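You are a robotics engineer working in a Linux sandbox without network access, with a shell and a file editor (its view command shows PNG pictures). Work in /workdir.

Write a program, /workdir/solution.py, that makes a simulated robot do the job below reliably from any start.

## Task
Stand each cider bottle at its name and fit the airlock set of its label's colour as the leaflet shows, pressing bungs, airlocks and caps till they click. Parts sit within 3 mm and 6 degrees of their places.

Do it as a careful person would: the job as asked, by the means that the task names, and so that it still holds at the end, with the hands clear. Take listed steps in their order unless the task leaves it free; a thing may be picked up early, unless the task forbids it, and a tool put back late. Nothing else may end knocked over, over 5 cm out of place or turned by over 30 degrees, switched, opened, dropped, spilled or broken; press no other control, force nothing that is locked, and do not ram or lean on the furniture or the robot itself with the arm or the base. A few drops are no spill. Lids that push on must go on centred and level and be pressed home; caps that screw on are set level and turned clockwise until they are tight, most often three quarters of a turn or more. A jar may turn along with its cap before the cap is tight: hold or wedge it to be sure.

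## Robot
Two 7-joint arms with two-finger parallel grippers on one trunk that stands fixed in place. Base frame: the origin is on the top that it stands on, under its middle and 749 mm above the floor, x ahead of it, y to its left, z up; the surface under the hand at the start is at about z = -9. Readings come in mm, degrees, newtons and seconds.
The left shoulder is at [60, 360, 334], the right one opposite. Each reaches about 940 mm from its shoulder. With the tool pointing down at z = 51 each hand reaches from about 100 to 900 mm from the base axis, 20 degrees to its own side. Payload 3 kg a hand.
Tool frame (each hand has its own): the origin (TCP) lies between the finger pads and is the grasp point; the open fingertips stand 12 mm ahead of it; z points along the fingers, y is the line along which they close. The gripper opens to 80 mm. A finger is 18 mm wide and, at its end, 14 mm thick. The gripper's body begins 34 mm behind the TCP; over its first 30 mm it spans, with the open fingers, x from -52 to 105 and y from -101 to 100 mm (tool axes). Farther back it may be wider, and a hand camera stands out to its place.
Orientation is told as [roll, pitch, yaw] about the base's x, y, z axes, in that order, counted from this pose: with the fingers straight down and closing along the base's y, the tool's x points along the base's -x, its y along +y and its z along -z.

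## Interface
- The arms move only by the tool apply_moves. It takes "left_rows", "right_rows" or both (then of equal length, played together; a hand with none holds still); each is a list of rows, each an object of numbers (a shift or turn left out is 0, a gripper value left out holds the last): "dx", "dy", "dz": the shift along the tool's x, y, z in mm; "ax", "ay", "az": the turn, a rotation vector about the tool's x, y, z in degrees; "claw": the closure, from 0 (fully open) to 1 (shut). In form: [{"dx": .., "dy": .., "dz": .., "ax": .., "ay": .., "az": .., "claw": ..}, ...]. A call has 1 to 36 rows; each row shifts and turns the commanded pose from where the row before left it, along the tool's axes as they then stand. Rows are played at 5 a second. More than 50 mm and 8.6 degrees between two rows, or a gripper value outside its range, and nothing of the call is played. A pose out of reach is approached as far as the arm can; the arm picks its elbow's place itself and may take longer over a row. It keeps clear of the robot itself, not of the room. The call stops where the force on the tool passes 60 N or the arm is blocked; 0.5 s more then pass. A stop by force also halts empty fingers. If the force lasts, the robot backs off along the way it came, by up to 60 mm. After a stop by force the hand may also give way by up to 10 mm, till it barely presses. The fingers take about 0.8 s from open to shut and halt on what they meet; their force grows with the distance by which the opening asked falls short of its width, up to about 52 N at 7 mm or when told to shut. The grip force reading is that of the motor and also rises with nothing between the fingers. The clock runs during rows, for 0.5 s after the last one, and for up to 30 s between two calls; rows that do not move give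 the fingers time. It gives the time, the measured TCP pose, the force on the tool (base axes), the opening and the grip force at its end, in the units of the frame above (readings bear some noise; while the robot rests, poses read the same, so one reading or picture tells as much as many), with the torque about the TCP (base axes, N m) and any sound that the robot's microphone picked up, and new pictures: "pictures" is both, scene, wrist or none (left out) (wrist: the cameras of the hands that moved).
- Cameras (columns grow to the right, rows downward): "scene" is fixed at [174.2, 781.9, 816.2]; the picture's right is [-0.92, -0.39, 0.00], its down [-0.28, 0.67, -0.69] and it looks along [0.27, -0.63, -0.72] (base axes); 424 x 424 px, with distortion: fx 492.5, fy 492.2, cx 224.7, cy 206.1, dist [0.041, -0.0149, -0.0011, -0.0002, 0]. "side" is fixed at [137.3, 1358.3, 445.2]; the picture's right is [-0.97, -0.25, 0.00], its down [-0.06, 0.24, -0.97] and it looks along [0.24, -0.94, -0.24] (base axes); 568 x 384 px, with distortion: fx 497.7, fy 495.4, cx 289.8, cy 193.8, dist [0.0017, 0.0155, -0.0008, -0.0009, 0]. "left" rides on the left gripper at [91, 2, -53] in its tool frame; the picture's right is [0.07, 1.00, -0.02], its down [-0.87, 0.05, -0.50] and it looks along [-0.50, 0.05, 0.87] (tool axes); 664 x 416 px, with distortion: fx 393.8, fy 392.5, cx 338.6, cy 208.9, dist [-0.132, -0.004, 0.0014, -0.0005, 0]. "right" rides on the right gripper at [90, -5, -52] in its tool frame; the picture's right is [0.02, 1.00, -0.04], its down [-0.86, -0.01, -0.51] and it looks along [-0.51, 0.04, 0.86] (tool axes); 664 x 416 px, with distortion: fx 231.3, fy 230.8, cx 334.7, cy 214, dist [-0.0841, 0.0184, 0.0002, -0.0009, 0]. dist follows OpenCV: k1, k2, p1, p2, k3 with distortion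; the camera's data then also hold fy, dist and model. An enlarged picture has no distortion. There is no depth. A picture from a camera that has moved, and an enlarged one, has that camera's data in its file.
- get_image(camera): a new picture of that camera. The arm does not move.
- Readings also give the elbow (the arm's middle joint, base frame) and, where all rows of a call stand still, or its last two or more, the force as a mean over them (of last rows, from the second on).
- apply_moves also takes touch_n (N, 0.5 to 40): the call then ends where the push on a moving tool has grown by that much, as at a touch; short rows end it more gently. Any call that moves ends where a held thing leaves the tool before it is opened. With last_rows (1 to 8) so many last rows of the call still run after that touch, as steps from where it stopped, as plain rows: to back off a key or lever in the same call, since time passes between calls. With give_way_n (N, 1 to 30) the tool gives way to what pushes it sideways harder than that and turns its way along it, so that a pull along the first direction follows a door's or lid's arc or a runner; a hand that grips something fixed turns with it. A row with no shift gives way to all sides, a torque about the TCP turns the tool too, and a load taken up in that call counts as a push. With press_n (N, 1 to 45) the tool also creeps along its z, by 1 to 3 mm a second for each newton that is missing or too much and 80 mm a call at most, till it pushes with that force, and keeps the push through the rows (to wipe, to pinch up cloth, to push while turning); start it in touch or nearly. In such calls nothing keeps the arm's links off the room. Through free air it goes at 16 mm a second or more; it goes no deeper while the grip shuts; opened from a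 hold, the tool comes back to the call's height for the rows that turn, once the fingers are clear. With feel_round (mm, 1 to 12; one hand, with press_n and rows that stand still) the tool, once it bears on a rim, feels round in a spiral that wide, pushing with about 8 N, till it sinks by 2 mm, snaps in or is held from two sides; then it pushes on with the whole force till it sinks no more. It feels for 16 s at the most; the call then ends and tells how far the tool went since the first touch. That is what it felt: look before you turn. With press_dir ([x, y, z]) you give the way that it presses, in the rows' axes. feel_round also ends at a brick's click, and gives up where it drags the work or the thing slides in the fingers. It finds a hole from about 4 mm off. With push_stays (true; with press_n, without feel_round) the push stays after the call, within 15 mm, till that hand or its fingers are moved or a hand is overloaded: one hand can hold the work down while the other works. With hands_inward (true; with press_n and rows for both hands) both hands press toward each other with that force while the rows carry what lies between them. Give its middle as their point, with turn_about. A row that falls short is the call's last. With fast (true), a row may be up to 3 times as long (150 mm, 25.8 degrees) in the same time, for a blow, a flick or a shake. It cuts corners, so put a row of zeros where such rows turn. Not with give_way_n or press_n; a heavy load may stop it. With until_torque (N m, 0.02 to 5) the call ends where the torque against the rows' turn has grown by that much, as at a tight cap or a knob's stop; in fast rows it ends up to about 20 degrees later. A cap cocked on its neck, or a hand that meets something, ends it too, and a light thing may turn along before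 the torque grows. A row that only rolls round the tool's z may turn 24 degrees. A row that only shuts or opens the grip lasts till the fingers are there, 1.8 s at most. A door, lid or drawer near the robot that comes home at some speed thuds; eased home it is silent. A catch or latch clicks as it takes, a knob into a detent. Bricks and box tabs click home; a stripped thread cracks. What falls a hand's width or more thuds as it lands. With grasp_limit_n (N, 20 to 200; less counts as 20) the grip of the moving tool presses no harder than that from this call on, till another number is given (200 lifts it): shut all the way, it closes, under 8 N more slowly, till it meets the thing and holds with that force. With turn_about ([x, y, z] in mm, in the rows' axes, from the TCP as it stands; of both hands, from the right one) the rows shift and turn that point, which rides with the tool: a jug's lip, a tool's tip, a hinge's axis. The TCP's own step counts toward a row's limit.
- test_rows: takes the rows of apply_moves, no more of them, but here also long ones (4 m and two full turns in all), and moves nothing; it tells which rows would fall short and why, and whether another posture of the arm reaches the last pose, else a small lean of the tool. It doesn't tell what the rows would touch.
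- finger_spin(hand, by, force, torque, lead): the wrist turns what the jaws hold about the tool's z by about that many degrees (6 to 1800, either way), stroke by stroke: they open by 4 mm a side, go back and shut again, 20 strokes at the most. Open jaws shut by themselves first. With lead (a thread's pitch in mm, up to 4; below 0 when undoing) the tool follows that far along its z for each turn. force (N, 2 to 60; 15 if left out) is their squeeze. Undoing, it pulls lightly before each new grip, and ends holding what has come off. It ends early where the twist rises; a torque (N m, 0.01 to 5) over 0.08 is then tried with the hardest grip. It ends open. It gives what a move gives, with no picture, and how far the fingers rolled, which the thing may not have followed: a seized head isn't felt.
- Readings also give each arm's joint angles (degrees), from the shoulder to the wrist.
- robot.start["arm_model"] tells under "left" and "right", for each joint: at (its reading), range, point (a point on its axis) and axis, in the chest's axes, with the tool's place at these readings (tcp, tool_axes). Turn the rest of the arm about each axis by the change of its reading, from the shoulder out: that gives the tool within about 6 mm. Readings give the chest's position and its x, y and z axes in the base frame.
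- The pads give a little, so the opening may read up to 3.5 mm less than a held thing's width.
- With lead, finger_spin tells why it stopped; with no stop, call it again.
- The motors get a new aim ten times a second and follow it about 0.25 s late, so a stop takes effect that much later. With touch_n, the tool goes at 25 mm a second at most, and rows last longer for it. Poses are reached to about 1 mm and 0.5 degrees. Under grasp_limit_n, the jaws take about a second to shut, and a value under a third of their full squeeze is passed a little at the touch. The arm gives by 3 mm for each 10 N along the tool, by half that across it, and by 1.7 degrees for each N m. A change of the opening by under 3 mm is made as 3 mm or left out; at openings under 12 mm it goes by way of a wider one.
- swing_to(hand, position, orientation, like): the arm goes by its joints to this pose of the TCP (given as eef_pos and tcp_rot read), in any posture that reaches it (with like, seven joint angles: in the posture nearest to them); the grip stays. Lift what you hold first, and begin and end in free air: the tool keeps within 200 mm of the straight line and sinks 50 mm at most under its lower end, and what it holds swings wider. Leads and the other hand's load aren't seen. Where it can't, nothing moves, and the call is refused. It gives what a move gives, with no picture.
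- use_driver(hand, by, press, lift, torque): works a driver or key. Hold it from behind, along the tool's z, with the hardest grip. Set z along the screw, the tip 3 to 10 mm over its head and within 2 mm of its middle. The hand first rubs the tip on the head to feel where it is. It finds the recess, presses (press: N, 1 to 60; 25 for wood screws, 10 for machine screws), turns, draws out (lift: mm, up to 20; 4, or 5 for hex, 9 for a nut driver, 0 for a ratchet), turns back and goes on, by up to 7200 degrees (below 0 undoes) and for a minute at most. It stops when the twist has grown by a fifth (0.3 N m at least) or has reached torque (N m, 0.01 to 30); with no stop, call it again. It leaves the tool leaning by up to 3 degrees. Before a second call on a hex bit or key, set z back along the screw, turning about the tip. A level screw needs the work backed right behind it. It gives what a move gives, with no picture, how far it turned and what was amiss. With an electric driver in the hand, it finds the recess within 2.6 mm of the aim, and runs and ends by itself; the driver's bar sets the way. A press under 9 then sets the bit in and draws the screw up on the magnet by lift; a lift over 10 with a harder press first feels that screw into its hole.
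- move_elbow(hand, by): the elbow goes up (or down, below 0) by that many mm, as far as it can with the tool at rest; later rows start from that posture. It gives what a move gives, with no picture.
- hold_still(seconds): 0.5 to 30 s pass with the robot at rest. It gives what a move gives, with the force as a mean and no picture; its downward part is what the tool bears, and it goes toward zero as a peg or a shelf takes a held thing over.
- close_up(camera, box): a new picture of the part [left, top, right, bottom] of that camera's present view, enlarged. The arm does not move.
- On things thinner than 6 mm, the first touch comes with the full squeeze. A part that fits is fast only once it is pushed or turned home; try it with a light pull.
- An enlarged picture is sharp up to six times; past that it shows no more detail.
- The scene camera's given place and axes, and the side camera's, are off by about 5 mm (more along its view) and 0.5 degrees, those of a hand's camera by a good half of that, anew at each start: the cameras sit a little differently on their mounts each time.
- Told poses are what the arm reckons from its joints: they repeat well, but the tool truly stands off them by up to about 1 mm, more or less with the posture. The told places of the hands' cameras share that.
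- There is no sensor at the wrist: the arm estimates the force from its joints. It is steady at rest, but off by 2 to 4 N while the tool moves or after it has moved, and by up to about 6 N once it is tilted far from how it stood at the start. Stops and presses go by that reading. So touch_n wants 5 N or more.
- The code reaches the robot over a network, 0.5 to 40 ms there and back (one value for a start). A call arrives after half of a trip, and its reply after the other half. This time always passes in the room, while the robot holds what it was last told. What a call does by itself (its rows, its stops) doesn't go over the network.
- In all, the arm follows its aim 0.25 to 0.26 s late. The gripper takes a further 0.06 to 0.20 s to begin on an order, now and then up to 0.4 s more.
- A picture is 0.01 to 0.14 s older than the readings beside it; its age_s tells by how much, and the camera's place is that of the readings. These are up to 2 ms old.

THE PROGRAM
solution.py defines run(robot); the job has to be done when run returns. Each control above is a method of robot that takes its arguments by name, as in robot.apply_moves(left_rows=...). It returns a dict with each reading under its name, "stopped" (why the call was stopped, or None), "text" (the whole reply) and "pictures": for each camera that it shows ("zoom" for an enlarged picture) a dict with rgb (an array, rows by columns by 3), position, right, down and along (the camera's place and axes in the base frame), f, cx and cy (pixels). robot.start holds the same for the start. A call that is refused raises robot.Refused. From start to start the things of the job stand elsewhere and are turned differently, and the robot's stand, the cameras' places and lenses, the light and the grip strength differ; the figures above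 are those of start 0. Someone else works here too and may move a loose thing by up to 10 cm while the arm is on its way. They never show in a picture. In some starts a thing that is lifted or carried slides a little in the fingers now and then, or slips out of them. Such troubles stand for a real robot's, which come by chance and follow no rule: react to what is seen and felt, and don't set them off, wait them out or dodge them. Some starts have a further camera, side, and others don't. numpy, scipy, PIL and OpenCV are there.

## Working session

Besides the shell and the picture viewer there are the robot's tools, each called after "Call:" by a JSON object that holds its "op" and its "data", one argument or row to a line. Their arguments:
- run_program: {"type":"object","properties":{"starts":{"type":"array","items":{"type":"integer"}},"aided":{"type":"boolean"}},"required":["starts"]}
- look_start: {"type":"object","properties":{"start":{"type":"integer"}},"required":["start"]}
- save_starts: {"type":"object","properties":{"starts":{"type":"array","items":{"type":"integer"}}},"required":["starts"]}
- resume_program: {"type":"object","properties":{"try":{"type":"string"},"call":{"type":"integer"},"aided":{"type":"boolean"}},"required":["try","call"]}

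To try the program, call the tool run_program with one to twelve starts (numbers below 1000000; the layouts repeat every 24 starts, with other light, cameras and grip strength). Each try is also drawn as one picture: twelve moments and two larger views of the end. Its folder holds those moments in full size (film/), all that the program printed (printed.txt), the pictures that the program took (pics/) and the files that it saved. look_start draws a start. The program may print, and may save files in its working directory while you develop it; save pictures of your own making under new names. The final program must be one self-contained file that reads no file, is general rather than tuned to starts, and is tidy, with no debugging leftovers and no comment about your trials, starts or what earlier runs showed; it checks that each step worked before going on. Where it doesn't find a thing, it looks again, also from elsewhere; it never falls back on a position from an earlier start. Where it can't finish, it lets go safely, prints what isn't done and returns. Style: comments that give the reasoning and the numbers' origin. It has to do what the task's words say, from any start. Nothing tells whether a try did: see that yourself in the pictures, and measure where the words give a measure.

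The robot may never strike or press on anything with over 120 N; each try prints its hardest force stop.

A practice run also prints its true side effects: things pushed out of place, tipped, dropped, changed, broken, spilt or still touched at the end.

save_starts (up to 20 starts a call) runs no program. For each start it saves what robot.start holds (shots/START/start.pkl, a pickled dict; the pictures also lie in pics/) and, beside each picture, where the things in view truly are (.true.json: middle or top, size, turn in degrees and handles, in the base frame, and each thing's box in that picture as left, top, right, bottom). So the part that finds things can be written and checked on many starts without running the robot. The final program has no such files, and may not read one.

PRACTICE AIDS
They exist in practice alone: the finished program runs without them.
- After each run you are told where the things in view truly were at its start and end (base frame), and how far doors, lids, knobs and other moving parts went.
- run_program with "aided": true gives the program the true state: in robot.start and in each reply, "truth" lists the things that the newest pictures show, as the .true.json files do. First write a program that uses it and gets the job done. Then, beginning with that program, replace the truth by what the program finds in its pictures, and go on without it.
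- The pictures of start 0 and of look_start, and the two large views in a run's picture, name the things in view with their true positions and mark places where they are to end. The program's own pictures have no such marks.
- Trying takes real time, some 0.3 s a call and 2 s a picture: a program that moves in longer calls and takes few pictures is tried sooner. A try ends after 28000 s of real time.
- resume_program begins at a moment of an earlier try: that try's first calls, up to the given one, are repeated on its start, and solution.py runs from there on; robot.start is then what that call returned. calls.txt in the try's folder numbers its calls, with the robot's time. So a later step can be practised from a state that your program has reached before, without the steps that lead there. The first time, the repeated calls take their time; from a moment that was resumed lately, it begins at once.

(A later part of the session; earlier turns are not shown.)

```bash
cd /workdir && cat src/35_things.py src/40_fit.py src/45_room.py
```

```text
# ---------------------------------------------------------------------------------------------
# The things of the job
# ---------------------------------------------------------------------------------------------

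# Sizes were measured in enlarged pictures and are those that go with a caddy 300 mm long. The whole
# kit is larger or smaller by one factor, which is found from the caddy.
# Outlines of the turned parts: (radius, height) from the foot's rim to the top's rim.
PROFILES = {
    "bottle": np.array([(27, 0), (30.5, 5), (30.9, 34), (30.9, 82), (30.5, 92), (29, 102), (25, 110), (16, 123),
                        (14.6, 129), (14.6, 143), (15.8, 144.5), (15.8, 149), (15, 150)]),
    "bung": np.array([(8.5, 0), (10.1, 9), (10.1, 13.99), (14, 14), (14, 25), (13, 26)]),
    "airlock": np.array([(3.3, 0), (4.4, 5), (4.4, 21.29), (12.9, 21.3), (16.5, 24.7), (16.5, 45.6), (16.5, 83.3)]),
    "bell": np.array([(10.5, 0), (11.4, 1), (11.4, 33), (10.4, 34)]),
    "cap": np.array([(19.8, 0), (19.8, 11), (18.8, 12)]),
}
PAINTED = {"bottle": 102, "airlock": 45.6}  # clear above this height
LABEL = (38, 84.5)  # the heights of its edges
BORDERS = {"bottle": LABEL, "airlock": (PAINTED["airlock"],)}  # heights at which the colour changes
SUNK = {"bottle": 24, "bung": 14, "airlock": 21.3, "bell": 49.5, "cap": 9}  # its foot under its support's top
COVERED = {**SUNK, "bell": 12, "cap": 0}  # how much of it cannot be seen then


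@dataclass(eq=False)
class Part:
    kind: str
    colour: str
    foot: np.ndarray  # the middle of its lower end
    axis: np.ndarray
    scale: float
    state: str = "missing"  # or loose, held, fitted
    home: bool = False  # it has clicked, or has been seen at its seat
    attempts: int = 0
    squash: tuple = (0.0, 0.0, 0.0)  # in a grip: along the jaws, by the share of its width that it has lost

    def __str__(self):
        return f"{self.colour} {self.kind}"

    @property
    def paint(self):
        return "cider" if self.kind == "bottle" else self.colour

    @property
    def length(self):
        return PROFILES[self.kind][-1, 1] * self.scale

    @property
    def radius(self):
        return PROFILES[self.kind][:, 0].max() * self.scale

    @property
    def middle(self):
        return self.foot + self.axis * self.length / 2

    @property
    def top(self):
        return self.foot + self.axis * self.length

    @property
    def core_height(self):
        """Of the middle of its coloured body, by which it is found."""
        return {"airlock": 33 * self.scale, "bottle": 55 * self.scale}.get(self.kind, self.length / 2)

    @property
    def core(self):
        return self.foot + self.axis * self.core_height

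    @property
    def lying(self):
        return abs(self.axis[2]) < 0.7

    @property
    def flipped(self):
        return replace(self, foot=self.top, axis=-self.axis)

    def radius_at(self, height):
        radii, heights = PROFILES[self.kind].T * self.scale
        return np.interp(height, heights, radii, left=0, right=0)

    def carried(self, place, axes):
        """The same part, so far told in a frame that has this place and these axes."""
        return replace(self, foot=place + axes @ self.foot, axis=axes @ self.axis, squash=axes @ self.squash)

    def turned(self, rotation, pivot):
        return self.carried(pivot - rotation @ pivot, rotation)

    def seen_from(self, place, axes):
        return self.carried(-axes.T @ place, axes.T)

    def solids(self):
        """A stack of cylinders that holds the part."""
        radii, heights = PROFILES[self.kind].T * self.scale
        steps = (0, *{"bottle": (6, 7), "bung": (2,), "airlock": (2,)}.get(self.kind, ()), len(radii) - 1)
        return [Cylinder(self.foot + self.axis * heights[a], self.axis, radii[a:b + 1].max(), heights[b] - heights[a])
                for a, b in zip(steps, steps[1:])]

    def spheres(self):
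        """Small spheres just under the part's surface."""
        heights = np.linspace(2, self.length - 2, int(self.length / 18) + 2)
        ring = circle(self.axis, 60)
        centres = self.foot + heights[:, None, None] * self.axis + (self.radius_at(heights) - 2)[:, None, None] * ring
        return centres.reshape(-1, 3), np.full(centres.size // 3, 3.0)

    def surroundings(self, margin):
        """Corners of a box round the part, to aim a close-up by."""
        signs = np.array([(x, y, z) for x in (-1, 1) for y in (-1, 1) for z in (-1, 1)])
        half = np.array([self.radius, self.radius, self.length / 2]) + margin
        return self.middle + (signs * half) @ frame_along(self.axis).T

    def take_along(self, other, points):
        """Where points of this part get to when it is moved to the other one's place."""
        rotation = Rotation.from_rotvec(np.cross(self.axis, other.axis)).as_matrix()
        return other.foot + (points - self.foot) @ rotation.T * other.scale / self.scale

    def outline(self, eye, painted=False):
        """Points on the part's silhouette as seen from the eye, and its outward normals there."""
        profile = PROFILES[self.kind]
        profile = (profile[profile[:, 1] <= PAINTED.get(self.kind, np.inf)] if painted else profile) * self.scale
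        frame = frame_along(self.axis)
        eye = (eye - self.foot) @ frame
        spacing = self.radius / 10
        sides = np.diff(np.vstack([(0, 0), profile, (0, profile[-1, 1])]), axis=0)
        normals = unit(sides[:, ::-1] * (1, -1))

        def revolve(radial, height, angle):
            return np.column_stack(np.broadcast_arrays(radial * np.cos(angle), radial * np.sin(angle), height))

        points, tangents, outward = [], [], []
        for i, (radius, height) in enumerate(profile):
            # A rim is on the silhouette where just one of its two faces looks at the eye.
            angle = np.linspace(0, 2 * np.pi, int(2 * np.pi * radius / spacing) + 1, endpoint=False)
            rim, below, above = (revolve(*v, angle) for v in ((radius, height), normals[i], normals[i + 1]))
            on = (np.sum(below * (eye - rim), -1) > 0) != (np.sum(above * (eye - rim), -1) > 0)
            on &= sides[i, 0] * sides[i + 1, 1] > sides[i, 1] * sides[i + 1, 0]
            points += [rim[on]]
            tangents += [revolve(1, 0, angle[on] + np.pi / 2)]
            outward += [(below + above)[on]]
            # A cone is on it along the two lines where the view grazes it.
            across, up = normals[i + 1]
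            cosine = (across * radius + up * (height - eye[2])) / max(across * np.hypot(*eye[:2]), 1e-9)
            # Seen nearly end on, they get fewer points, lest one spot of the picture count many times over.
            aside = np.sqrt(max(eye[:2] @ eye[:2] - radius ** 2, 0)) / np.linalg.norm(eye - height * UP)
            count = int(np.linalg.norm(sides[i + 1]) * min(1.5 * aside, 1) / spacing)
            if abs(cosine) < 1 and count:
                line = profile[i] + (np.arange(count)[:, None] + 0.5) / count * sides[i + 1]
                for angle in np.arctan2(eye[1], eye[0]) + np.array([-1, 1]) * np.arccos(cosine):
                    points += [revolve(*line.T, angle)]
                    tangents += [revolve(*sides[i + 1], np.full(count, angle))]
                    outward += [revolve(across, up, np.full(count, angle))]
        points, tangents, outward = map(np.vstack, (points, tangents, outward))
        sight = unit(eye - points)
        normals = unit(np.cross(tangents, sight))
        normals *= np.sign(np.sum(normals * outward, -1))[:, None]
        # Keep those whose line of sight, moved out a little, misses the rest of the part.
        ray = (points + 0.5 * normals)[:, None] + np.linspace(-3, 3, 61)[:, None] * self.radius * sight[:, None]
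        free = (np.hypot(ray[..., 0], ray[..., 1]) >= np.interp(ray[..., 2], *profile.T[::-1], left=0, right=0)).all(1)
        free &= (self.state != "fitted") | (points[:, 2] > COVERED[self.kind] * self.scale - 0.5)
        points, normals = points[free], normals[free]
        for height in () if painted else BORDERS.get(self.kind, ()):
            angle = np.radians(np.arange(0, 360, 6))
            border = revolve(self.radius, height * self.scale, angle)
            facing = np.sum(revolve(1, 0, angle) * (eye - border), -1) > 0
            points = np.vstack([points, border[facing]])
            normals = np.vstack([normals, unit(np.cross(revolve(1, 0, angle + np.pi / 2), eye - border))[facing]])
        points = points @ frame.T
        return self.foot + points - np.outer(points @ self.squash, unit(self.squash)), normals @ frame.T


CADDY_SIZE = np.array([300.0, 100.0, 32.0])
RACK_SIZE = np.array([200.0, 60.0, 30.0])  # the wooden holder that airlocks may stand in
WELL_PITCH, WELL_RADIUS, RACK_PITCH = 100.0, 32.3, 66.0


@dataclass(eq=False)
class Block:
    """The caddy or the airlocks' rack."""
    size: np.ndarray
    top: np.ndarray  # the middle of its upper face
    yaw: float
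    scale: float

    @property
    def axes(self):
        return turn(UP, self.yaw)

    def at(self, local):
        return self.top + np.asarray(local, float) @ self.axes.T * self.scale

    def solids(self):
        return [Box(self.at((0, 0, -self.size[2] / 2)), self.axes, self.size * self.scale / 2)]

    def take_along(self, other, points):
        return other.at((points - self.top) @ self.axes / self.scale)

    def outline(self, eye):
        """Points and normals on the upper face's edges that stand against the table, and on the wells' rims."""
        points, normals = [np.zeros((0, 3))], [np.zeros((0, 3))]
        for normal in (X, -X, Y, -Y):
            middle, along = normal * self.size / 2, np.cross(UP, normal) * self.size / 2
            if (eye - self.at(middle)) @ self.axes @ normal < 0:
                line = middle + np.linspace(-0.92, 0.92, int(np.linalg.norm(along) / 2))[:, None] * along
                points += [line]
                normals += [np.tile(normal, (len(line), 1))]
        if self.size is CADDY_SIZE:
            ring = circle(UP, 8)
            points += [well * WELL_PITCH * X + WELL_RADIUS * ring for well in (-1, 0, 1)]
            normals += [ring] * 3
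        points, normals = self.at(np.vstack(points)), np.vstack(normals) @ self.axes.T
        return points, unit(np.cross(np.cross(UP, normals), eye - points))


# ---------------------------------------------------------------------------------------------
# Measuring: fitting outlines to the edges in pictures
# ---------------------------------------------------------------------------------------------

# Brightness counts for less than colour, since shadows and the table's grain change only the former.
EDGE_CHANNELS = np.array([(0.25, 0.25, 0.25), (1, -1, 0), (0.5, 0.5, -1)], np.float32)


def find_edges(picture, points, normals, reach):
    """Look up to reach mm across an outline for the picture's edge.

    Gives the outline's points that are in view, the edges' pixels, the outline's normals in the
    picture (scaled to mm per pixel) and how distinct each edge is, from 0 to 1.
    """
    pixels = picture.project(points)
    ahead = picture.project(points + 0.1 * np.cross(normals, unit(points - picture.position))) - pixels
    across = unit(ahead[:, ::-1] * (1, -1))
    density = np.abs(np.sum((picture.project(points + 0.1 * normals) - pixels) * across, -1)) / 0.1
    span = np.maximum(reach * density, 2.5)[:, None]
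    seen = picture.shows(pixels + span * across) & picture.shows(pixels - span * across) & (picture.depth(points) > 20)
    points, pixels, across, density, span = points[seen], pixels[seen], across[seen], density[seen], span[seen]
    if not seen.any():
        return points, pixels, across, density
    steps = np.linspace(-1.15, 1.15, 47)
    lines = pixels[:, None] + (span * steps)[..., None] * across[:, None]
    aside = (across[:, ::-1] * (1, -1) * np.maximum(0.2 * density, 0.7)[:, None])[:, None]
    values = np.mean([sample(picture.rgb, lines + k * aside) for k in (-2, -1, 0, 1, 2)], 0) @ EDGE_CHANNELS.T
    blur = max(0.7 / (0.05 * np.median(span)), 1.0)  # 0.7 pixels, in steps along the line
    slope = np.linalg.norm(ndimage.gaussian_filter1d(values, blur, axis=1, order=1, mode="nearest"), axis=-1) * blur
    peak = (slope[:, 1:-1] >= slope[:, :-2]) & (slope[:, 1:-1] >= slope[:, 2:])
    best = 1 + np.argmax(peak * np.sqrt(slope[:, 1:-1]) * np.exp(-0.6 * steps[1:-1] ** 2), 1)
    before, at, after = (slope[np.arange(len(best)), best + k] for k in (-1, 0, 1))
    offset = steps[best] + 0.05 * np.clip((after - before) / np.maximum(4 * at - 2 * before - 2 * after, 1e-6), -1, 1)
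    distinct = peak.any(1) * at ** 2 / (at ** 2 + 3.0 ** 2)  # grain alone gives slopes of about 1
    return points, pixels + offset[:, None] * span * across, across / density[:, None], distinct


def fit_edges(scene, spread, reaches, start=None):
    """Find the numbers for which outlines lie on the pictures' edges.

    scene(numbers) gives pairs of picture and thing; spread is how far from zero each number is
    expected to be. Gives the numbers and the share of the visible outlines that lies on edges.
    """
    spread = np.asarray(spread, float)
    numbers = np.zeros(len(spread)) if start is None else np.array(start, float)
    agreement = 0.0
    for reach in reaches:
        pairs = scene(numbers)
        edges = [find_edges(picture, *thing.outline(picture.position), reach) for picture, thing in pairs]

        def misses(values):
            return np.concatenate([np.sum((picture.project(old.take_along(new, points)) - pixels) * normals, -1)
                                   for (_, old), (picture, new), (points, pixels, normals, _)
                                   in zip(pairs, scene(values), edges)])

        miss = misses(numbers)
        if len(miss) < 12:
            return numbers, 0.0
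        jacobian = np.column_stack([(misses(numbers + 0.01 * step) - miss) / 0.01 for step in np.diag(spread)])
        distinct = np.concatenate([edge[3] for edge in edges])
        pixel = np.concatenate([np.linalg.norm(edge[2], axis=1) for edge in edges])
        tolerance = np.maximum(reach / 4, 0.5 * pixel)
        change = np.zeros(len(spread))
        for widening in (3, 2, 1.4, 1, 1):  # edges that belong to something else drop out step by step
            left = miss + jacobian @ change
            weight = distinct / (1 + (left / (widening * tolerance)) ** 2) ** 2 / (0.2 ** 2 + pixel ** 2)
            change = -np.linalg.solve(jacobian.T @ (weight[:, None] * jacobian) + np.eye(len(spread)),
                                      jacobian.T @ (weight * miss) + numbers / spread)
        numbers = numbers + change * spread
        agreement = np.mean((np.abs(miss + jacobian @ change) < np.maximum(0.3, pixel)) & (distinct > 0.2))
    return numbers, agreement


def calibrate(caddy, views):
    """Fit the caddy's place and size and both cameras' errors to views of it; also gives how well they agree.

    The spreads are the stated errors of a hand's camera; each view may also be off by the
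    few tenths of a millimetre by which the told pose changes with the posture.
    """
    def scene(numbers):
        block = replace(caddy, top=caddy.top + numbers[:3], yaw=caddy.yaw + numbers[3], scale=caddy.scale + numbers[4])
        cameras, shifts = numbers[5:17].reshape(2, 6), numbers[17:].reshape(-1, 3)
        return [(picture.corrected(cameras[picture.hand]).carried(shift, np.eye(3)), block)
                for picture, shift in zip(views, shifts)]

    spread = [20, 20, 10, 5, 0.05] + 2 * [3, 3, 4, 0.3, 0.3, 0.3] + 3 * len(views) * [0.15]
    numbers, agreement = fit_edges(scene, spread, (16, 12, 9, 7, 5, 3, 2, 1.5))
    return scene(numbers)[0][1], numbers[5:17].reshape(2, 6), agreement


def fit_block(block, pictures, reaches):
    """The block moved on the table to where the pictures show it, and how well they agree."""
    def scene(numbers):
        return [(picture, replace(block, top=block.top + numbers[:3], yaw=block.yaw + numbers[3]))
                for picture in pictures]

    numbers, agreement = fit_edges(scene, [reaches[0], reaches[0], 0.5, reaches[0] / 2], reaches)
    return scene(numbers)[0][1], agreement


def fit_part(part, pictures, shifts, turns):
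    """The part moved to where the pictures show it, and how well they agree.

    shifts and turns (about its middle) are the ways in which it can be off, each as long as is likely.
    """
    def scene(numbers):
        shift, rotation = numbers[:len(shifts)] @ shifts, from_rotvec(numbers[len(shifts):-1] @ turns)
        grown = replace(part, scale=part.scale * (1 + 0.01 * numbers[-1]))
        moved = grown.carried(part.middle + shift - rotation @ grown.middle, rotation)
        return [(picture, moved) for picture in pictures]

    # The size is left free by 1 %, or else blurred edges would be taken for a change of distance.
    numbers, agreement = fit_edges(scene, np.ones(len(shifts) + len(turns) + 1), (5, 3.5, 2.5, 1.5, 1))
    return scene(np.append(numbers[:-1], 0))[0][1], agreement


def points_in_view(thing, picture):
    return len(find_edges(picture, *thing.outline(picture.position), 1)[0])


def best_fit(starts, picture, shifts, turns):
    """The best of the fits from several poses. The first is the expected one, which the others must clearly beat.

    Some 30 % agree by chance, and a short piece of outline easily fits some edge: a pose that shows less of
    the part than the expected one counts for that much less.
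    """
    fits = [fit_part(start, [picture], shifts, turns) for start in starts]
    enough = max(points_in_view(starts[0], picture), 50)  # a rim has about 60 points
    return max(fits, key=lambda fit: (fit[1] - 0.3 + 0.08 * (fit is fits[0]))
               * min(points_in_view(fit[0], picture), enough))

# ---------------------------------------------------------------------------------------------
# The room: what the arms have to keep clear of
# ---------------------------------------------------------------------------------------------

WORKPLACE = np.array([(-60.0, -780), (860, 780)])  # the corners of what the hands can reach of the table


def depth_map(first, second):
    """Stereo from two pictures a sidestep apart: a rectified picture and its points (NaN if unmatched)."""
    step = second.position - first.position
    down = unit(np.cross(first.axes[:, 2], step))
    axes = np.column_stack([unit(step), down, np.cross(unit(step), down)])
    # With a 50 mm step and this focal length, disparities of 8 to 120 pixels span 1500 to 100 mm.
    focal, least, count = 240, 8, 112
    columns, rows = np.meshgrid(np.arange(-300 - count, 300), np.arange(-300, 300))
    rays = np.stack([columns, rows, np.full(rows.shape, focal)], -1) @ axes.T
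    images, valid = [], []
    for picture in (first, second):
        pixels = picture.project(picture.position + rays)
        shown = picture.shows(pixels).astype(np.uint8)
        images.append(sample(cv2.GaussianBlur(picture.rgb, (0, 0), 0.7), pixels) * shown[..., None])
        valid.append(cv2.erode(shown, np.ones((9, 9))) > 0)
    # The smoothness weights are those that OpenCV recommends for colour and a 5 pixel window.
    matcher = cv2.StereoSGBM_create(least, count, 5, P1=600, P2=2400, disp12MaxDiff=1, uniquenessRatio=15,
                                    speckleWindowSize=150, speckleRange=1, mode=cv2.STEREO_SGBM_MODE_HH)
    disparity = np.maximum(matcher.compute(*images) / 16, 1)
    partner = (np.arange(columns.shape[1]) - disparity).round().astype(int).clip(0)
    matched = (disparity > least + 1) & valid[0] & np.take_along_axis(valid[1], partner, 1)
    points = first.position + rays * np.where(matched, np.linalg.norm(step) / disparity, np.nan)[..., None]
    centre = -np.array([columns[0, 0], rows[0, 0]])
    return Picture(images[0], first.position, axes, np.full(2, focal), centre, np.zeros(5)), points.astype(np.float32)


def agreed_points(maps):
    """The points of several depth maps, less those that more of the others see through than confirm."""
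    points = np.vstack([cloud[::2, ::2].reshape(-1, 3) for _, cloud in maps])
    points = points[(points > Room.LOW - 60 * UP).all(1) & (points < Room.HIGH).all(1)]
    votes = np.zeros(len(points))
    for picture, cloud in maps:
        pixels, depth = picture.project(points), picture.depth(points)
        seen = picture.shows(pixels) & (depth > 100)
        columns, rows = pixels[seen].round().astype(int).T
        beyond = picture.depth(cloud[rows, columns]) / depth[seen] - 1
        votes[seen] += 1.0 * (np.abs(beyond) < 0.04) - (beyond > 0.06)  # a pixel of disparity is 4 %
    return points[votes >= 1]


class Room:
    """The table's height, the job's things as solids, and everything else as a grid of distances."""

    LOW, HIGH, CELL = np.array([-200.0, -1000, 0]), np.array([1100.0, 1000, 700]), 10.0

    def __init__(self):
        self.table = 5.0  # until it is measured: the stated -9, and the robot may stand 1 cm lower
        self.parts, self.caddy, self.rack = [], None, None
        self.stand = stand_solids()
        # Until it has been seen, nothing is trusted below the height at which the hands begin.
        self.unseen = [Box(np.array([750.0, 0, 0]), np.eye(3), np.array([400.0, 1000, 370])),
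                       Box(np.array([0.0, 0, 0]), np.eye(3), np.array([400.0, 1000, 250]))]
        self.relief = self.tabletop = self.clutter = None
        self.trim = 0  # how much is taken off the clutter, which stereo makes 10 to 20 mm too fat

    @property
    def things(self):
        resting = [part for part in self.parts if part.state in ("loose", "fitted")]
        return resting + [block for block in (self.caddy, self.rack) if block]

    @property
    def held(self):
        return next((part for part in self.parts if part.state == "held"), None)

    def in_place_of(self, pose):
        """The parts that are thought to be where this one would be; places are good to 4 mm."""
        return [part for part in self.parts if part in self.things and gaps(part.solids(), *pose.spheres()).min() < -4]

    def is_vacant(self, pose):
        """Whether a part can be there. A bottle that falls over shoves the small parts out of its way."""
        return all(pose.kind == "bottle" != part.kind and part.state == "loose" for part in self.in_place_of(pose))

    def on_rack(self, holes, depth=0.0):
        return [self.rack.at((hole * RACK_PITCH, 0, -depth)) for hole in holes if self.rack]

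    def map_table(self, points):
        """The table's height, the mean height of the low things on it, and how far it extends."""
        self.table = np.median(points[np.abs(points[:, 2]) < 40, 2])
        points = points[points[:, 2] < 100]
        edges = [np.arange(low - 2.5, high + 5, 5) for low, high in WORKPLACE.T]
        counts = np.histogram2d(*points[:, :2].T, edges)[0]
        sums = np.histogram2d(*points[:, :2].T, edges, weights=points[:, 2] - self.table)[0]
        self.relief = sums / np.where(counts, counts, np.nan)
        bare = ndimage.uniform_filter(1.0 * (np.abs(self.relief) < 15), 7) > 0.4
        self.tabletop = ndimage.grey_closing(bare, 25)  # closes over things up to 125 mm wide

    def on_table(self, places):
        cells = np.moveaxis((places[..., :2] - WORKPLACE[0]) / 5, -1, 0)
        return ndimage.map_coordinates(self.tabletop, cells, order=0)

    def map_clutter(self, points):
        """Take the points that belong to no known thing as the tops of obstacles."""
        known = self.stand + [solid for thing in self.things for solid in thing.solids()]
        points = points[points[:, 2] > self.table + 25]  # the table's own points scatter by up to 20 mm
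        points = points[gaps(known, points, 0.0) > 25]
        edges = [np.arange(low, high + 1, self.CELL) for low, high in zip(self.LOW, self.HIGH)]
        patches, _ = ndimage.label(np.histogramdd(points, edges)[0] > 0, np.ones((3, 3, 3)))
        # Mismatches make small patches, or flat ones in the lowest 60 mm.
        real = (np.bincount(patches.ravel()) >= 40) & np.isin(np.arange(patches.max() + 1), patches[..., 6:])
        tops = real[patches] & (patches > 0)
        # What is 70 mm wide stands on the table. What is narrower, like a spout, may have room under it.
        wide = ndimage.maximum_filter(ndimage.minimum_filter(ndimage.grey_closing(tops.any(2), 3), 7), 13)
        columns = np.maximum.accumulate(tops[..., ::-1], axis=2)[..., ::-1]
        filled = np.where(wide[..., None], columns, ndimage.maximum_filter1d(tops, 3, origin=-1))
        filled[0, 0, 0] = True  # distances need something to be measured from
        self.clutter = (ndimage.distance_transform_edt(~filled) * self.CELL).astype(np.float32)
        # The cameras see up to about 350 mm. What reaches that far ahead of the robot is a wall, and goes on.
        tall = points[(points[:, 2] > self.table + 330) & (points[:, 0] > 600), :2].astype(np.float32)
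        self.unseen = []
        if len(tall) > 200:
            dx, dy, x, y = cv2.fitLine(tall, cv2.DIST_L1, 0, 0.01, 0.01).ravel()
            axes = np.column_stack([(dx, dy, 0), (-dy, dx, 0), UP])
            self.unseen = [Box(np.array([x, y, 0]), axes, np.array([2000.0, 35, 1500]))]

    def gaps(self, centres, radii, skip=()):
        solids = self.stand + self.unseen + [s for thing in self.things if thing not in skip for s in thing.solids()]
        gap = gaps(solids, centres, radii)
        if self.clutter is not None:
            cells = np.moveaxis((centres - self.LOW) / self.CELL - 0.5, -1, 0)
            distance = ndimage.map_coordinates(self.clutter, cells, order=1, mode="nearest")
            gap = np.minimum(gap, distance + np.minimum(distance, self.trim) - radii)
        return gap
```

```bash
cd /workdir && cat src/50_find.py src/65_survey.py
```

```text
# ---------------------------------------------------------------------------------------------
# Finding things
# ---------------------------------------------------------------------------------------------

COLOURS = ("green", "yellow", "red")
# How parts can rest on the table, first as they are laid out; a bung on its side leans on flange and foot.
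RESTING_TILTS = {"bottle": (0, 90), "bung": (0, 69, 180), "airlock": (90,), "bell": (0, 90), "cap": (0,)}


def tint(rgb, paint):
    """How much pixels are of the paint: a part's own come out about 1 higher than the grey table's."""
    r, g, b = np.moveaxis(rgb.astype(np.float32), -1, 0)
    if paint == "white":
        return np.log(np.minimum(np.minimum(r, g), b) + 10) / np.log(1.5)
    if paint == "red":
        lead = (r - np.maximum(g, b)) / 0.35
    elif paint == "green":
        lead = (g - np.maximum(r, b)) / 0.2
    elif paint == "yellow":
        lead = (np.minimum(r, g) - np.abs(r - g) / 2 - b) / 0.3
    else:  # any cider or label
        lead = (np.maximum(r, g) - b) / 0.2
    return np.clip(lead / (np.maximum(r, g) + 20) - 0.15, 0, 2 if paint == "yellow" else 1)  # the rack is half yellow


def contrast(part, pictures, shifts=np.zeros((1, 3)), blur=1.5):
    """For each shift of the part, how much more of its colour lies just inside its outline than outside."""
    total, weight = np.zeros(len(shifts)), np.full(len(shifts), 0.01)
    for picture in pictures:
        depth = picture.depth(part.middle)
        if depth > 30 and picture.shows(picture.project(part.surroundings(0))).any():
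            points, normals = (array[::2] for array in part.outline(picture.position, painted=True))
            step = max(blur, part.radius / 8, 1.3 * depth / picture.focal[0])
            inner, outer = (picture.project(points + shifts[:, None] + k * step * normals) for k in (-1, 1))
            seen = picture.shows(outer) / step / len(points)
            rise = tint(sample(picture.rgb, inner), part.paint) - tint(sample(picture.rgb, outer), part.paint)
            total += np.sum(rise.clip(-1, 1) * seen, 1)
            weight += np.sum(seen, 1)
    return total / weight


def overlay(pictures, grid, measure):
    """A map of measure(colours, picture) over a level grid: the mean of the pictures, steep views counting most."""
    total, weight = np.zeros((2,) + grid.shape[:2])
    for picture in pictures:
        pixels = picture.project(grid)
        seen = picture.shows(pixels) * (picture.depth(grid) > 30) * unit(picture.position - grid)[..., 2] ** 6
        total += measure(sample(picture.rgb, pixels), picture.rgb[::4, ::4]) * seen
        weight += seen
    return total / (weight + 0.01)


def colour_spots(room, pictures, paint, corners):
    """The places on the table where the pictures show a spot of the paint; best first."""
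    def spotted(colours, whole):
        # The top hat drops what is wider than a part: grass, the watering can, the leaflet.
        return ndimage.white_tophat(np.maximum(tint(colours, paint), np.median(tint(whole, paint))), width // 4)

    height, width = (70, 90) if paint == "cider" else (22, 50)
    grid = level_grid(corners, 4, room.table + height)
    spots = ndimage.gaussian_filter(overlay(pictures, grid, spotted), width / 36)
    peaks = (spots == ndimage.maximum_filter(spots, 9)) & (spots > 0.1) & room.on_table(grid)
    places = grid[peaks][np.argsort(-spots[peaks])]
    return places[gaps(room.stand, places, 0.0) > 0] - height * UP


def resting_poses(part, spot, tilts, headings=18):
    """The part resting at these tilts, with its core over a spot of a level surface."""
    radii, heights = PROFILES[part.kind].T * part.scale
    for leaning in turn(Y, np.array(tilts, float)) @ UP:
        lowest = np.min((heights - part.core_height) * leaning[2] - radii * leaning[0])
        for axis in turn(UP, np.linspace(0, 360, max(round(headings * leaning[0]), 1), endpoint=False)) @ leaning:
            yield replace(part, axis=axis, foot=spot - lowest * UP - axis * part.core_height)


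def best_shift(pose, pictures, reach, rises=(0.0,)):
    """The pose shifted level by up to reach mm, and by one of the rises, for the best contrast: (contrast, pose)."""
    shifts = np.vstack([level_grid([(-reach, -reach), (reach, reach)], reach / 3, z).reshape(-1, 3) for z in rises])
    scores = contrast(pose, pictures, shifts, blur=max(1.5, reach / 4))
    return scores.max(), replace(pose, foot=pose.foot + shifts[scores.argmax()])


def ranked(matches):
    return sorted(matches, key=lambda match: -match[0])


def best_match(poses, pictures, reach):
    """Of these poses, each moved a little on the table, the one with the best contrast: (contrast, pose)."""
    rough = ranked(best_shift(pose, pictures, reach) for pose in poses)[:3]
    return ranked(best_shift(pose.turned(turn(UP, angle), pose.core), pictures, reach / 4) for _, pose in rough
                  for angle in ((-7.0, 0.0, 7.0) if pose.lying else (0.0,)))[0]


def nearest_views(pictures, spot, count=6):
    seen = [picture for picture in pictures if picture.depth(spot) > 30 and picture.shows(picture.project(spot))]
    return sorted(seen, key=lambda picture: np.linalg.norm(picture.position - spot) ** 2 / picture.focal[0])[:count]


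def likely_poses(room, pictures, part, corners, tilts):
    """For each spot of the part's colour, the resting pose that suits the pictures best: (contrast, pose)."""
    # Many things are white or brown like cider, few have the plastic's colours.
    spots = colour_spots(room, pictures, part.paint, corners)[:8 if part.paint in COLOURS else 30]
    trials = [list(resting_poses(part, spot, tilts)) for spot in spots]
    if part.kind == "airlock":  # one that stands in the rack shows little colour from above
        trials += [[replace(part, foot=foot, axis=UP)] for foot in room.on_rack((-1, 0, 1), SUNK["airlock"])]
    for poses in trials:
        score, pose = best_match(poses, nearest_views(pictures, poses[0].core), max(12, 0.8 * part.radius))
        if part.kind != "bottle" or label_colour(pose, pictures) == part.colour:
            yield score, pose


def find_parts(room, pictures, wanted):
    """Move the wanted parts to where the pictures show them as they are laid out; gives their contrasts."""
    matches = [match for part in {str(part): part for part in wanted}.values()
               for match in likely_poses(room, pictures, part, WORKPLACE, RESTING_TILTS[part.kind][:1])]
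    found = {}
    for score, pose in ranked(matches):
        alike = [part for part in wanted if part.state == "missing" and str(part) == str(pose)]
        if alike and score > 0.15 and room.is_vacant(pose):  # the bare table gives up to 0.15
            alike[0].foot, alike[0].axis, alike[0].state = pose.foot, pose.axis, "loose"
            found[alike[0]] = score
    return found


def any_pose(part, pictures):
    """How a part rests, even aslant on another thing, from close-ups all round it: (agreement, pose)."""
    reach = max(12, 0.7 * part.radius)
    poses = [replace(pose, foot=pose.foot + part.core - pose.core)
             for pose in resting_poses(part, part.core, range(0, 181, 18), 20)]
    rough = ranked(best_shift(pose, pictures, reach, np.arange(-12, 37, 6)) for pose in poses)[:24]
    fine = ranked(best_shift(pose, pictures, reach / 4, (-3, -1.5, 0, 1.5, 3)) for _, pose in rough)[:12]
    fits = [fit_part(pose, pictures, 3 * np.eye(3), 10 * frame_along(pose.axis).T[:2])
            for pose in [pose for _, pose in fine] + [part]]
    pose, agreement = max(fits, key=lambda fit: fit[1])
    if abs(pose.axis[2]) > 0.997:  # within the 4 degrees to which a tilt is measured
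        pose = pose.turned(shortest_turn(pose.axis, UP * np.sign(pose.axis[2])), pose.middle)
    if part.kind in ("bell", "cap"):  # their outlines are the same both ways up
        pose = min(pose, pose.flipped, key=lambda pose: hollowness(pose, pictures))
    return agreement, pose


def hollowness(part, pictures):
    """How unevenly the part's top is lit. An open end gives about 0.2, an unseen one counts as 0.08."""
    rings = np.multiply.outer((0.3, 0.5, 0.65, 0.8), circle(part.axis, 10))
    total, weight = 0.08 * 0.01, 0.01
    for picture in pictures:
        pixels = picture.project(part.top + part.radius * rings)
        facing = max(unit(picture.position - part.top) @ part.axis - 0.15, 0) * picture.shows(pixels).all()
        light = np.log(sample(picture.rgb, pixels).mean(-1) + 10)
        total += facing * np.mean(np.abs(light - np.median(light)))
        weight += facing
    return total / weight


def label_colour(bottle, pictures):
    normals = circle(bottle.axis, 10)
    heights = np.linspace(*LABEL, 10)[1:-1] * bottle.scale
    points = bottle.foot + heights[:, None, None] * bottle.axis + bottle.radius * normals
    totals = np.zeros(len(COLOURS))
    for picture in pictures:
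        pixels = picture.project(points)
        facing = np.sum(unit(picture.position - points) * normals, -1).clip(0) ** 2
        facing *= picture.shows(pixels) * (picture.depth(points) > 30)
        totals += [np.sum(tint(sample(picture.rgb, pixels), colour) * facing) for colour in COLOURS]
    return COLOURS[totals.argmax()]


def find_block(room, pictures, size, scale):
    """Find the caddy or the rack as a patch of its size, raised and unlike the table; then fit it to the pictures."""
    def brown_or_dark(colours, whole):
        darker = np.median(tint(whole, "white")) - tint(colours, "white") - 1  # shadows take up to a third of the light
        return np.maximum(tint(colours, "cider"), darker).clip(0, 1)

    grid = level_grid(WORKPLACE, 5, room.table + size[2] * scale)
    raised = np.nan_to_num(2.2 - np.abs(room.relief - size[2]) / 10).clip(0, 1)
    likely = 0.75 * (raised + overlay(pictures, grid, brown_or_dark) * room.on_table(grid)) - 0.5
    likely[gaps(room.stand + (room.caddy.solids() if room.caddy else []), grid - 15 * UP, 0.0) < 5] = -0.5
    yaws = np.arange(0, 180, 4.0)
    around = level_grid([(-180, -180), (180, 180)], 5)
    outsides = [Box(np.zeros(3), turn(UP, yaw), size * scale / 2).distance(around) for yaw in yaws]
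    scores = np.array([cv2.filter2D(likely, -1, (out < 0) - 0.5 * ((out > 5) & (out < 20))) for out in outsides])
    fits = []
    while len(fits) < 24 and not any(agreement > 0.85 for _, agreement in fits):  # other things give up to 0.5
        yaw, *cell = np.unravel_index(scores.argmax(), scores.shape)
        block = Block(size, grid[tuple(cell)], yaws[yaw], scale)
        views = nearest_views(pictures, block.top, 10)
        for shift in (0, -18, 18):  # the patch's ends are ragged, so the fit begins from several places along it
            fitted, agreement = fit_block(replace(block, top=block.at(shift * X)), views, (14, 10, 6, 4, 3))
            if size is CADDY_SIZE:  # the kit's scale and the cameras' errors are not known yet
                fitted, _, agreement = calibrate(fitted, views)
            fits.append((fitted, agreement))
        alike = np.abs((yaws - block.yaw + 90) % 180 - 90) < 15
        scores[alike[:, None, None] & (np.linalg.norm(grid - block.top, axis=-1) < 40)] = -np.inf
    return max(fits, key=lambda fit: fit[1])

# ---------------------------------------------------------------------------------------------
# Looking round before the work
# ---------------------------------------------------------------------------------------------

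# For the left camera: x, y and how far ahead it looks. The first four are near the robot and show
# the tall things before the hand flies over them; with the last two they cover its half of the table.
SURVEY_STATIONS = ((270, 140, 400), (200, 150, 0), (210, 500, 0), (280, 440, 400), (500, 480, 0), (500, 160, 0))
SURVEY_HEIGHT = 530.0


def survey(hands):
    """Look at the whole table: gives its points, by stereo, and pictures of it."""
    maps, views = [], []
    for hand in hands:
        hand.other.park()
        for x, y, ahead in SURVEY_STATIONS:
            below = np.array([x, y * hand.side, 0.0])
            try:
                hand.go(*hand.viewpoints(below + (ahead + 1) * X, [below + SURVEY_HEIGHT * UP], (-90, 90)))
            except Trouble:
                continue  # the stations overlap, so the others see most of it
            hand.rest()
            first = hand.look()
            hand.move(hand.place + first.axes @ (35, 35, 0))  # aslant, so that the table's grain can be matched
            hand.rest()
            maps.append(depth_map(first, hand.look()))
            views.append(first)
            if not ahead:
                views.append(hand.look(below + np.outer((-230, 230), X + Y)))
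    return agreed_points(maps), views


def calibration_views(hand, caddy):
    """The caddy from above, with the hand turned four ways, and aslant from four sides.

    Turning the hand turns the camera's error with it, which tells it from the caddy's place;
    near and far views tell an error along the camera's axis from the caddy's size.
    """
    hand.other.park()
    for lean, azimuth, distance in ((0, 0, 250), (0, 90, 150), (0, 180, 250), (0, 270, 150),
                                    (35, 270, 230), (35, 180, 230), (35, 90, 230), (35, 0, 230)):
        heading = turn(UP, caddy.yaw + azimuth) @ X
        places, axes = hand.viewpoints(caddy.top, caddy.top + offsets([distance], [lean], [caddy.yaw + azimuth]),
                                       range(0, 360, 15))
        try:
            hand.go(places, axes, 0 if lean else (angle_between(axes[:, :, 0] * (1, 1, 0), heading) / 25) ** 2)
        except Trouble:
            continue
        hand.rest()
        yield hand.look()


def offsets(distances, leans, azimuths):
    return np.array([turn(UP, azimuth) @ turn(Y, lean) @ UP * distance
                     for distance in distances for lean in leans for azimuth in azimuths])


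def look_from(hands, target, ways, skip=(), dislike=0.0):
    """Aim a camera at the target from the easiest of these offsets with a free line of sight; gives the hand."""
    rolls = (-90, 0, 90, 180)
    sight = hands[0].room.gaps(target + np.linspace(0.15, 1, 15)[:, None] * ways[:, None], 0.0, skip).min(1)
    dislike = np.repeat(dislike + np.maximum(30 - sight, 0) / 3, len(rolls))
    poses = {hand: hand.viewpoints(target, target + ways, rolls) for hand in hands}
    for hand in sorted(hands, key=lambda hand: np.min(hand.reach(*poses[hand])[1] + dislike) + hand.is_parked):
        try:
            hand.other.park()
            hand.go(*poses[hand], dislike)
        except Trouble:
            continue
        hand.rest()
        return hand
    raise Trouble("no camera can be brought to look there")


CIDERS = {"green": "APPLE", "yellow": "PEAR", "red": "CHERRY"}  # what the label of each colour says
WELLS = (0, -1, 1)
# Width and height of each name on the caddy's plates, whose middles lie 14.4 mm under its top edge.
LETTERING = {"APPLE": (68, 14.4), "PEAR": (64, 16.8), "CHERRY": (68, 12)}
PLATE_PIXEL = 0.4


def plate_points(caddy, side, well):
    """Points of the caddy's long face under a well, laid out as a picture of it from outside."""
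    along, down = np.meshgrid(np.arange(-39, 39, PLATE_PIXEL), np.arange(2, 27, PLATE_PIXEL))
    across = np.full(down.shape, side * CADDY_SIZE[1] / 2)
    return caddy.at(np.stack([well * WELL_PITCH - side * along, across, -down], -1))


def strokes(ink, seen):
    """The seen part of some lettering, blurred so that the typeface hardly matters, and rid of shadows."""
    fine, coarse = (ndimage.gaussian_filter(ink * seen, width) / (ndimage.gaussian_filter(seen, width) + 1e-6)
                    for width in (2, (2, 12)))
    return (fine - coarse) * seen


def printed(name):
    ink = cv2.putText(np.zeros((80, 400), np.uint8), name, (10, 65), cv2.FONT_HERSHEY_DUPLEX, 2, 1, 6)
    x, y, width, height = cv2.boundingRect(ink)
    size = [round(length / PLATE_PIXEL) for length in LETTERING[name]]
    ink = cv2.resize(1.0 * ink[y:y + height, x:x + width], size, interpolation=cv2.INTER_AREA)
    ink = np.pad(ink, [2 * [23 - size[1] // 2], 2 * [90 - size[0] // 2]])  # 3 mm less all round than is sampled
    return strokes(ink, np.ones_like(ink))


def read_plate(picture, points):
    """The colour of the label whose name stands at these points, if half of it can be seen; else None."""
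    def correlate(image, pattern):
        return cv2.matchTemplate(image.astype(np.float32), pattern.astype(np.float32), cv2.TM_CCORR)

    pixels = picture.project(points)
    seen = 1.0 * ndimage.binary_erosion(picture.shows(pixels), iterations=4)
    face = strokes(-np.log(sample(picture.rgb, pixels).mean(-1) + 10), seen)
    for colour, name in CIDERS.items():
        word = printed(name)
        scale = np.sqrt((correlate(face ** 2, np.ones_like(word)) + 1) * (correlate(seen, word ** 2) + 1))
        if seen.mean() > 0.35 and np.max(correlate(face, word) / scale) > 0.65:  # 0.85 if right, 0.3 if wrong
            return colour
    return None


def read_names(hands, pictures):
    """For each label's colour, the number of the well (-1, 0 or 1) whose plate bears that cider's name."""
    room, caddy = hands[0].room, hands[0].room.caddy
    names = {-1: {}, 1: {}}  # only one of the long sides has plates

    def read(picture, side):
        outward, middle = caddy.axes[:, 1] * side, caddy.at(side * CADDY_SIZE * Y / 2)
        if unit(picture.position - middle) @ outward > 0.15:
            picture = picture.without([part for part in room.parts if (part.middle - middle) @ outward > 0])
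            for well in WELLS:
                if colour := read_plate(picture, plate_points(caddy, side, well)):
                    names[side][colour] = well

    for picture, side in product(pictures, names):
        read(picture, side)
    for whim, well, side in product((1, 5, 9), WELLS, names):  # later looks are from ever less obvious places
        if len(names[side]) < 2 and well not in names[side].values() and not names[-side]:
            points = plate_points(caddy, side, well).reshape(-1, 3)
            ways = offsets((210, 330), (20, 35, 50), caddy.yaw + 90 * side + np.arange(-60, 61, 20))
            dislike = 12 * (1 - unit(ways) @ caddy.axes[:, 1] * side) + hands[0].random.uniform(0, whim, len(ways))
            with suppress(Trouble):
                read(look_from(hands, points.mean(0), ways, [caddy], dislike).look(2 * points - points.mean(0)), side)
            note("plates", None, side, well, names)
    wells = max(names.values(), key=len)
    if len(set(wells.values())) < 2:  # two names settle the third, which saves a look where there is no room for it
        raise Trouble("the names on the caddy cannot be read")
    return {colour: wells.get(colour, -sum(wells.values())) for colour in COLOURS}
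```

```bash
cd /workdir && cat src/70_plan.py
```

```text
# ---------------------------------------------------------------------------------------------
# Choosing how to hold a part and from which side to come
# ---------------------------------------------------------------------------------------------

HOVER = 50.0  # the hand comes in a straight line from this far, from where its camera sees the spot
PAD_MIDDLE, PAD_HALF = np.array([0, 0, 3.5]), np.array([9, 0, 8.5])  # the pads, in the tool's frame

# How far the fingers reach down from a part's top. They stay above the bottle's lip when they hold a
# bung by its flange, above the table with a cap, and let most of a bell hang down into its cup.
GRIP_DEPTHS = {"bottle": 19, "bung": 10, "airlock": 31, "bell": 9, "cap": 9.5}
SLANTS = (0, 12, 20, 27, 35, 43, 49, 55, 62)  # of the fingers against the part's axis
SIDE_GRIPS = {"bottle": (82,), "bung": (20,), "airlock": (38, 70), "bell": (17,), "cap": (6,)}  # from the foot
AWKWARD = 14.0  # costs above this mean a poor view, a joint near its limit, or under 3 mm of room


def slanted(slants):
    """A part's axis in the tool's frame for each slant, to either side, with a cost for each."""
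    for slant in sorted({*slants, *np.negative(slants)}):
        # A slant that brings the camera over the hand lets the load hide its seat, so it costs more.
        yield turn(Y, slant) @ -UP, slant / 8 if slant > 0 else -slant / 12 + (slant / 20) ** 2


def final_grips(part):
    """The ways of holding the part by its top, to fit it: (the part in the tool's frame, a cost)."""
    for axis, cost in slanted(SLANTS):
        top = PAD_MIDDLE + axis * (GRIP_DEPTHS[part.kind] * part.scale - np.abs(axis) @ PAD_HALF)
        # A bottle that is lifted off its side by the neck twists in the fingers, so that is the last resort.
        unsure = part.kind == "bottle" and part.lying
        yield replace(part, foot=top - axis * part.length, axis=axis), cost + AWKWARD * unsure


def table_grips(part):
    """The ways of holding the part just to move it about on the table."""
    if not part.lying:
        for held, cost in final_grips(part):
            yield held if part.axis[2] > 0 else held.flipped, cost / 2
        return
    for axis, _ in slanted([90] if part.kind == "bottle" else range(45, 136, 15)):  # a bottle just fits in the hand
        for height in SIDE_GRIPS[part.kind]:
            yield replace(part, foot=PAD_MIDDLE - axis * height * part.scale, axis=axis), 4 * abs(axis[2])
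    # What has rolled against something is pinched end to end; an airlock by its cup, just above the stem.
    begin, ahead = (SUNK["airlock"] * part.scale, FINGERTIP + 7) if part.kind == "airlock" else (0, FINGERTIP - 4)
    for axis in (Y, -Y) if part.kind != "bottle" else ():
        yield replace(part, foot=ahead * UP - axis * (begin + part.length) / 2, axis=axis), 6


def pushes(part):
    """The ways of setting the fingertips' lowest edge on the part's top, to press it home."""
    for axis, cost in slanted((0, 15, 30, 45)):
        yield replace(part, foot=PAD_MIDDLE - np.sign(axis) * PAD_HALF - axis * part.length, axis=axis), cost


def grip_width(held):
    if abs(held.axis[1]) > 0.7:
        return 2 * abs(held.top[1])
    middle = (PAD_MIDDLE - held.foot) @ held.axis
    return 2 * held.radius_at((middle + np.linspace(-8, 8, 9)).clip(1, held.length - 1)).max()


def lift_needed(places, axes, opening, room):
    """By how much these poses have to be raised to keep the fingertips 1.5 mm off the table."""
    corner = PAD_HALF + (opening / 2 + FINGER_THICKNESS) * Y
    lowest = places[..., 2] + axes[..., 2, :] @ PAD_MIDDLE - np.abs(axes[..., 2, :]) @ corner
    return np.maximum(room.table + 1.5 - lowest, 0)


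@dataclass
class Station:
    """Where a hand works on a part, the way from there to where it hovers, and its arm's posture while it does."""
    cost: float
    hand: Hand = None
    part: Part = None
    held: Part = None
    place: np.ndarray = None
    axes: np.ndarray = None
    way: np.ndarray = None
    posture: np.ndarray = None
    opening: float = 0.0


def hand_gaps(hand, places, axes, ways, opening, skip):
    """For each pose, the room that the hand has at it and along its way out."""
    centres, radii = hand_spheres(opening)
    spheres = (places + np.multiply.outer((0, 0.25, 0.55, 1), ways))[:, :, None] + centres @ inverse(axes)
    gap = hand.room.gaps(spheres, radii, skip)
    gap[..., FINGER_SPHERES:] = np.minimum(gap, spheres[..., 2] - radii - hand.room.table)[..., FINGER_SPHERES:] - 2
    return np.minimum(gap, gaps([hand.other.fence], spheres, radii)).min((0, 2))


def find_station(hand, part, held, skip, opening=None, aslant=False):
    """The best of the poses all round the part's axis in which it lies in the hand as held does.

    The hand comes straight down or, if aslant is allowed and something overhangs, along its fingers.
    """
    opening = grip_width(held) + 11 if opening is None else opening
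    axes = frame_along(part.axis) @ turn(UP, np.arange(0, 360, 10.0)) @ frame_along(held.axis).T
    axes = axes[(np.abs(axes[:, 2, 1]) < 0.43) & (axes[:, 2, 2] < 0.05)]  # closing within 25 degrees of level
    places, ways = part.foot - axes @ held.foot, np.tile(HOVER * UP, (len(axes), 1))
    lift = lift_needed(places, axes, opening, hand.room)
    places[:, 2] += lift
    gap = hand_gaps(hand, places, axes, ways, opening, skip)
    if aslant:
        ways[gap < 2] = HOVER * unit(0.2 * UP - axes[gap < 2, :, 2])
        gap = hand_gaps(hand, places, axes, ways, opening, skip)
    roomy = gap > (-1 if hand.load else 1)  # a grip comes out a little other than planned
    roomy &= (lift < 8) | (np.abs(axes[:, 2, 1]) < 0.12)
    places, axes, ways, gap = places[roomy], axes[roomy], ways[roomy], gap[roomy]
    if not len(gap):
        return Station(np.inf)
    above, cost = hand.reach(places + ways, axes)
    below = hand.arm.follow(hand.arm.follow(above, places + ways / 2, axes), places - ways / 5, axes)
    possible = hand.arm.allowed(below, 4) & (below[:, 3] > 40) & (hand.arm_gaps(below, hand.other.parked) > 0)
    if hand.load:
        possible &= hand.travel_gaps(above) > -5
    cost = np.where(possible, np.maximum(cost, hand.arm.awkwardness(below)) + 8 * np.exp(-gap / 5), np.inf)
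    # If at all possible from above, and closing level.
    cost += 1 + axes[:, 2, 2] + 5 * (ways[:, 2] < HOVER) + 15 * np.abs(axes[:, 2, 1])
    for place, tried in hand.letdowns:  # the axes differ by 0.6 when they are 25 degrees apart
        cost += 6 * (np.linalg.norm(places - place, axis=1) < 25) * (np.linalg.norm(axes - tried, axis=(1, 2)) < 0.6)
    best = cost.argmin()
    return Station(cost[best], hand, part, held, places[best], axes[best], ways[best], above[best], opening)


def ways_to_take(hands, part, grips, skip):
    """The stations from which the part can be taken with this family of grips, the best first."""
    stations = []
    for held, cost in grips(part):
        for hand in hands:  # an upright airlock stands in the rack, and has to go straight up
            station = find_station(hand, part, held, [part] + skip, aslant=part.kind != "airlock" or part.lying)
            stations.append(replace(station, cost=station.cost + cost))
    return sorted((station for station in stations if station.cost < np.inf), key=lambda station: station.cost)


def best_take(takes, goal, skip):
    """Of these stations, the one whose grip also serves best at the goal, with the cost of both ends."""
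    best = Station(np.inf)
    for take in takes:
        if take.cost < best.cost:
            cost = take.cost + find_station(take.hand, goal, take.held, [take.part] + skip).cost
            best = min(best, replace(take, cost=cost), key=lambda station: station.cost)
    return best


def free_spots(room, part):
    """Places on the table where a part can wait, best first: roomy, and in easy reach of both hands."""
    spots = level_grid([(280, -400), (640, 400)], 40, room.table).reshape(-1, 3)
    rings = np.multiply.outer((30, 70, 110), circle(UP, 30)) + 15 * UP
    around = room.gaps(spots[:, None, None] + rings, 0.0, [part])
    costs = np.linalg.norm(spots[:, :2] - (430, 0), axis=1) / 15 - around.mean((1, 2))
    usable = (around[:, 0].min(1) > 30) & room.on_table(spots[:, None, None] + rings).all((1, 2))
    chosen = []
    for spot in spots[usable][np.argsort(costs[usable])]:
        if all(np.linalg.norm(spot - other) > 100 for other in chosen):
            chosen.append(spot)
    return chosen


def waiting_poses(room, part):
    """Where and how the part can be set down; the state is "missing" where it will then tip over."""
    spots, state = free_spots(room, part)[:6], "loose"
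    tilt = {"bottle": 0, "airlock": 90}.get(part.kind, 90 * part.lying)
    # Near the table the hand turns what stands on its head by some 70 degrees at the most, enough to tip
    # a bung or a bell. A cap has to be stood on its rim, for which the rack's top gives the room.
    if part.axis[2] < -0.7 and part.kind == "cap":
        spots, tilt = room.on_rack((-0.5, 0.5)), 90
    elif part.axis[2] < -0.7:
        spots, tilt, state = [spot + 6 * UP for spot in spots], 115, "missing"
    return [replace(pose, state=state) for spot in spots for pose in resting_poses(part, spot, [tilt], 8)]


def plan_move(hands, part, away_from):
    """The best station to take the part from, and the free spot to set it down at."""
    takes = ways_to_take(hands, part, table_grips, [])
    poses = [pose for pose in waiting_poses(hands[0].room, part) if np.linalg.norm(pose.middle - away_from) > 160]
    return min([(Station(np.inf), None)] + [(best_take(takes, pose, []), pose) for pose in poses],
               key=lambda move: move[0].cost)


def gets_shut_in(hands, part):
    """Whether the hands could not get at a small part any more, with what stands in the caddy at its turn."""
    room, caddy, present = hands[0].room, hands[0].room.caddy, hands[0].room.parts
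    feet = [caddy.at(well * WELL_PITCH * X - SUNK["bottle"] * UP) for well in WELLS]
    if part.kind == "bottle" or cdist(feet, [part.middle]).min() > 180:  # beyond the hand's reach round its fingers
        return False
    room.parts = [Part("bottle", part.colour, foot, UP, part.scale, "fitted") for foot in feet]
    room.parts += [replace(bottle, kind="airlock", foot=bottle.top) for bottle in room.parts if part.kind != "bung"]
    takes = ways_to_take(hands, part, table_grips, [])
    room.parts = present
    return not takes or takes[0].cost > 1.3 * AWKWARD


def plan_fetch(hands, part, goal, support):
    """The next station on the part's way to the goal, and where to set down what is taken there (None: at the goal).

    Where one grip won't do, the part is first moved to a free spot, or else a neighbour that hems it in.
    Before a bottle, whatever it would shut in is moved.
    """
    room = hands[0].room
    others = [other for other in room.parts if other.state == "loose" and other is not part]
    for other in others:
        if part.kind == "bottle" and part.attempts < 5 and gets_shut_in(hands, other):
            best, stopover = plan_move(hands, other, goal.foot)
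            if stopover:
                return best, stopover
    best, stopover = best_take(ways_to_take(hands, part, final_grips, []), goal, support), None
    if best.cost < AWKWARD:
        return best, stopover
    takes = ways_to_take(hands, part, table_grips, [])
    for pose in waiting_poses(room, part):
        first = best_take(takes, pose, [])
        if first.cost < best.cost - 2:
            second = best_take(ways_to_take(hands, pose, final_grips, [part]), goal, [part] + support)
            if second.cost < best.cost - 2:
                best, stopover = replace(first, cost=max(first.cost, second.cost)), pose
    for other in others:
        if best.cost > AWKWARD and np.linalg.norm(other.middle - part.middle) < 200:
            freed = ways_to_take(hands, part, table_grips, [other])
            if freed and (not takes or freed[0].cost < takes[0].cost - 3):
                first, pose = plan_move(hands, other, part.middle)
                if first.cost < best.cost - 2:
                    best, stopover = first, pose
    return best, stopover


def pose_for(part, held, axes):
    """The tool's pose, turned as little as can be from these axes, in which held comes to lie on part."""
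    axes = shortest_turn(axes @ held.axis, part.axis) @ axes
    return part.foot - axes @ held.foot, axes
```

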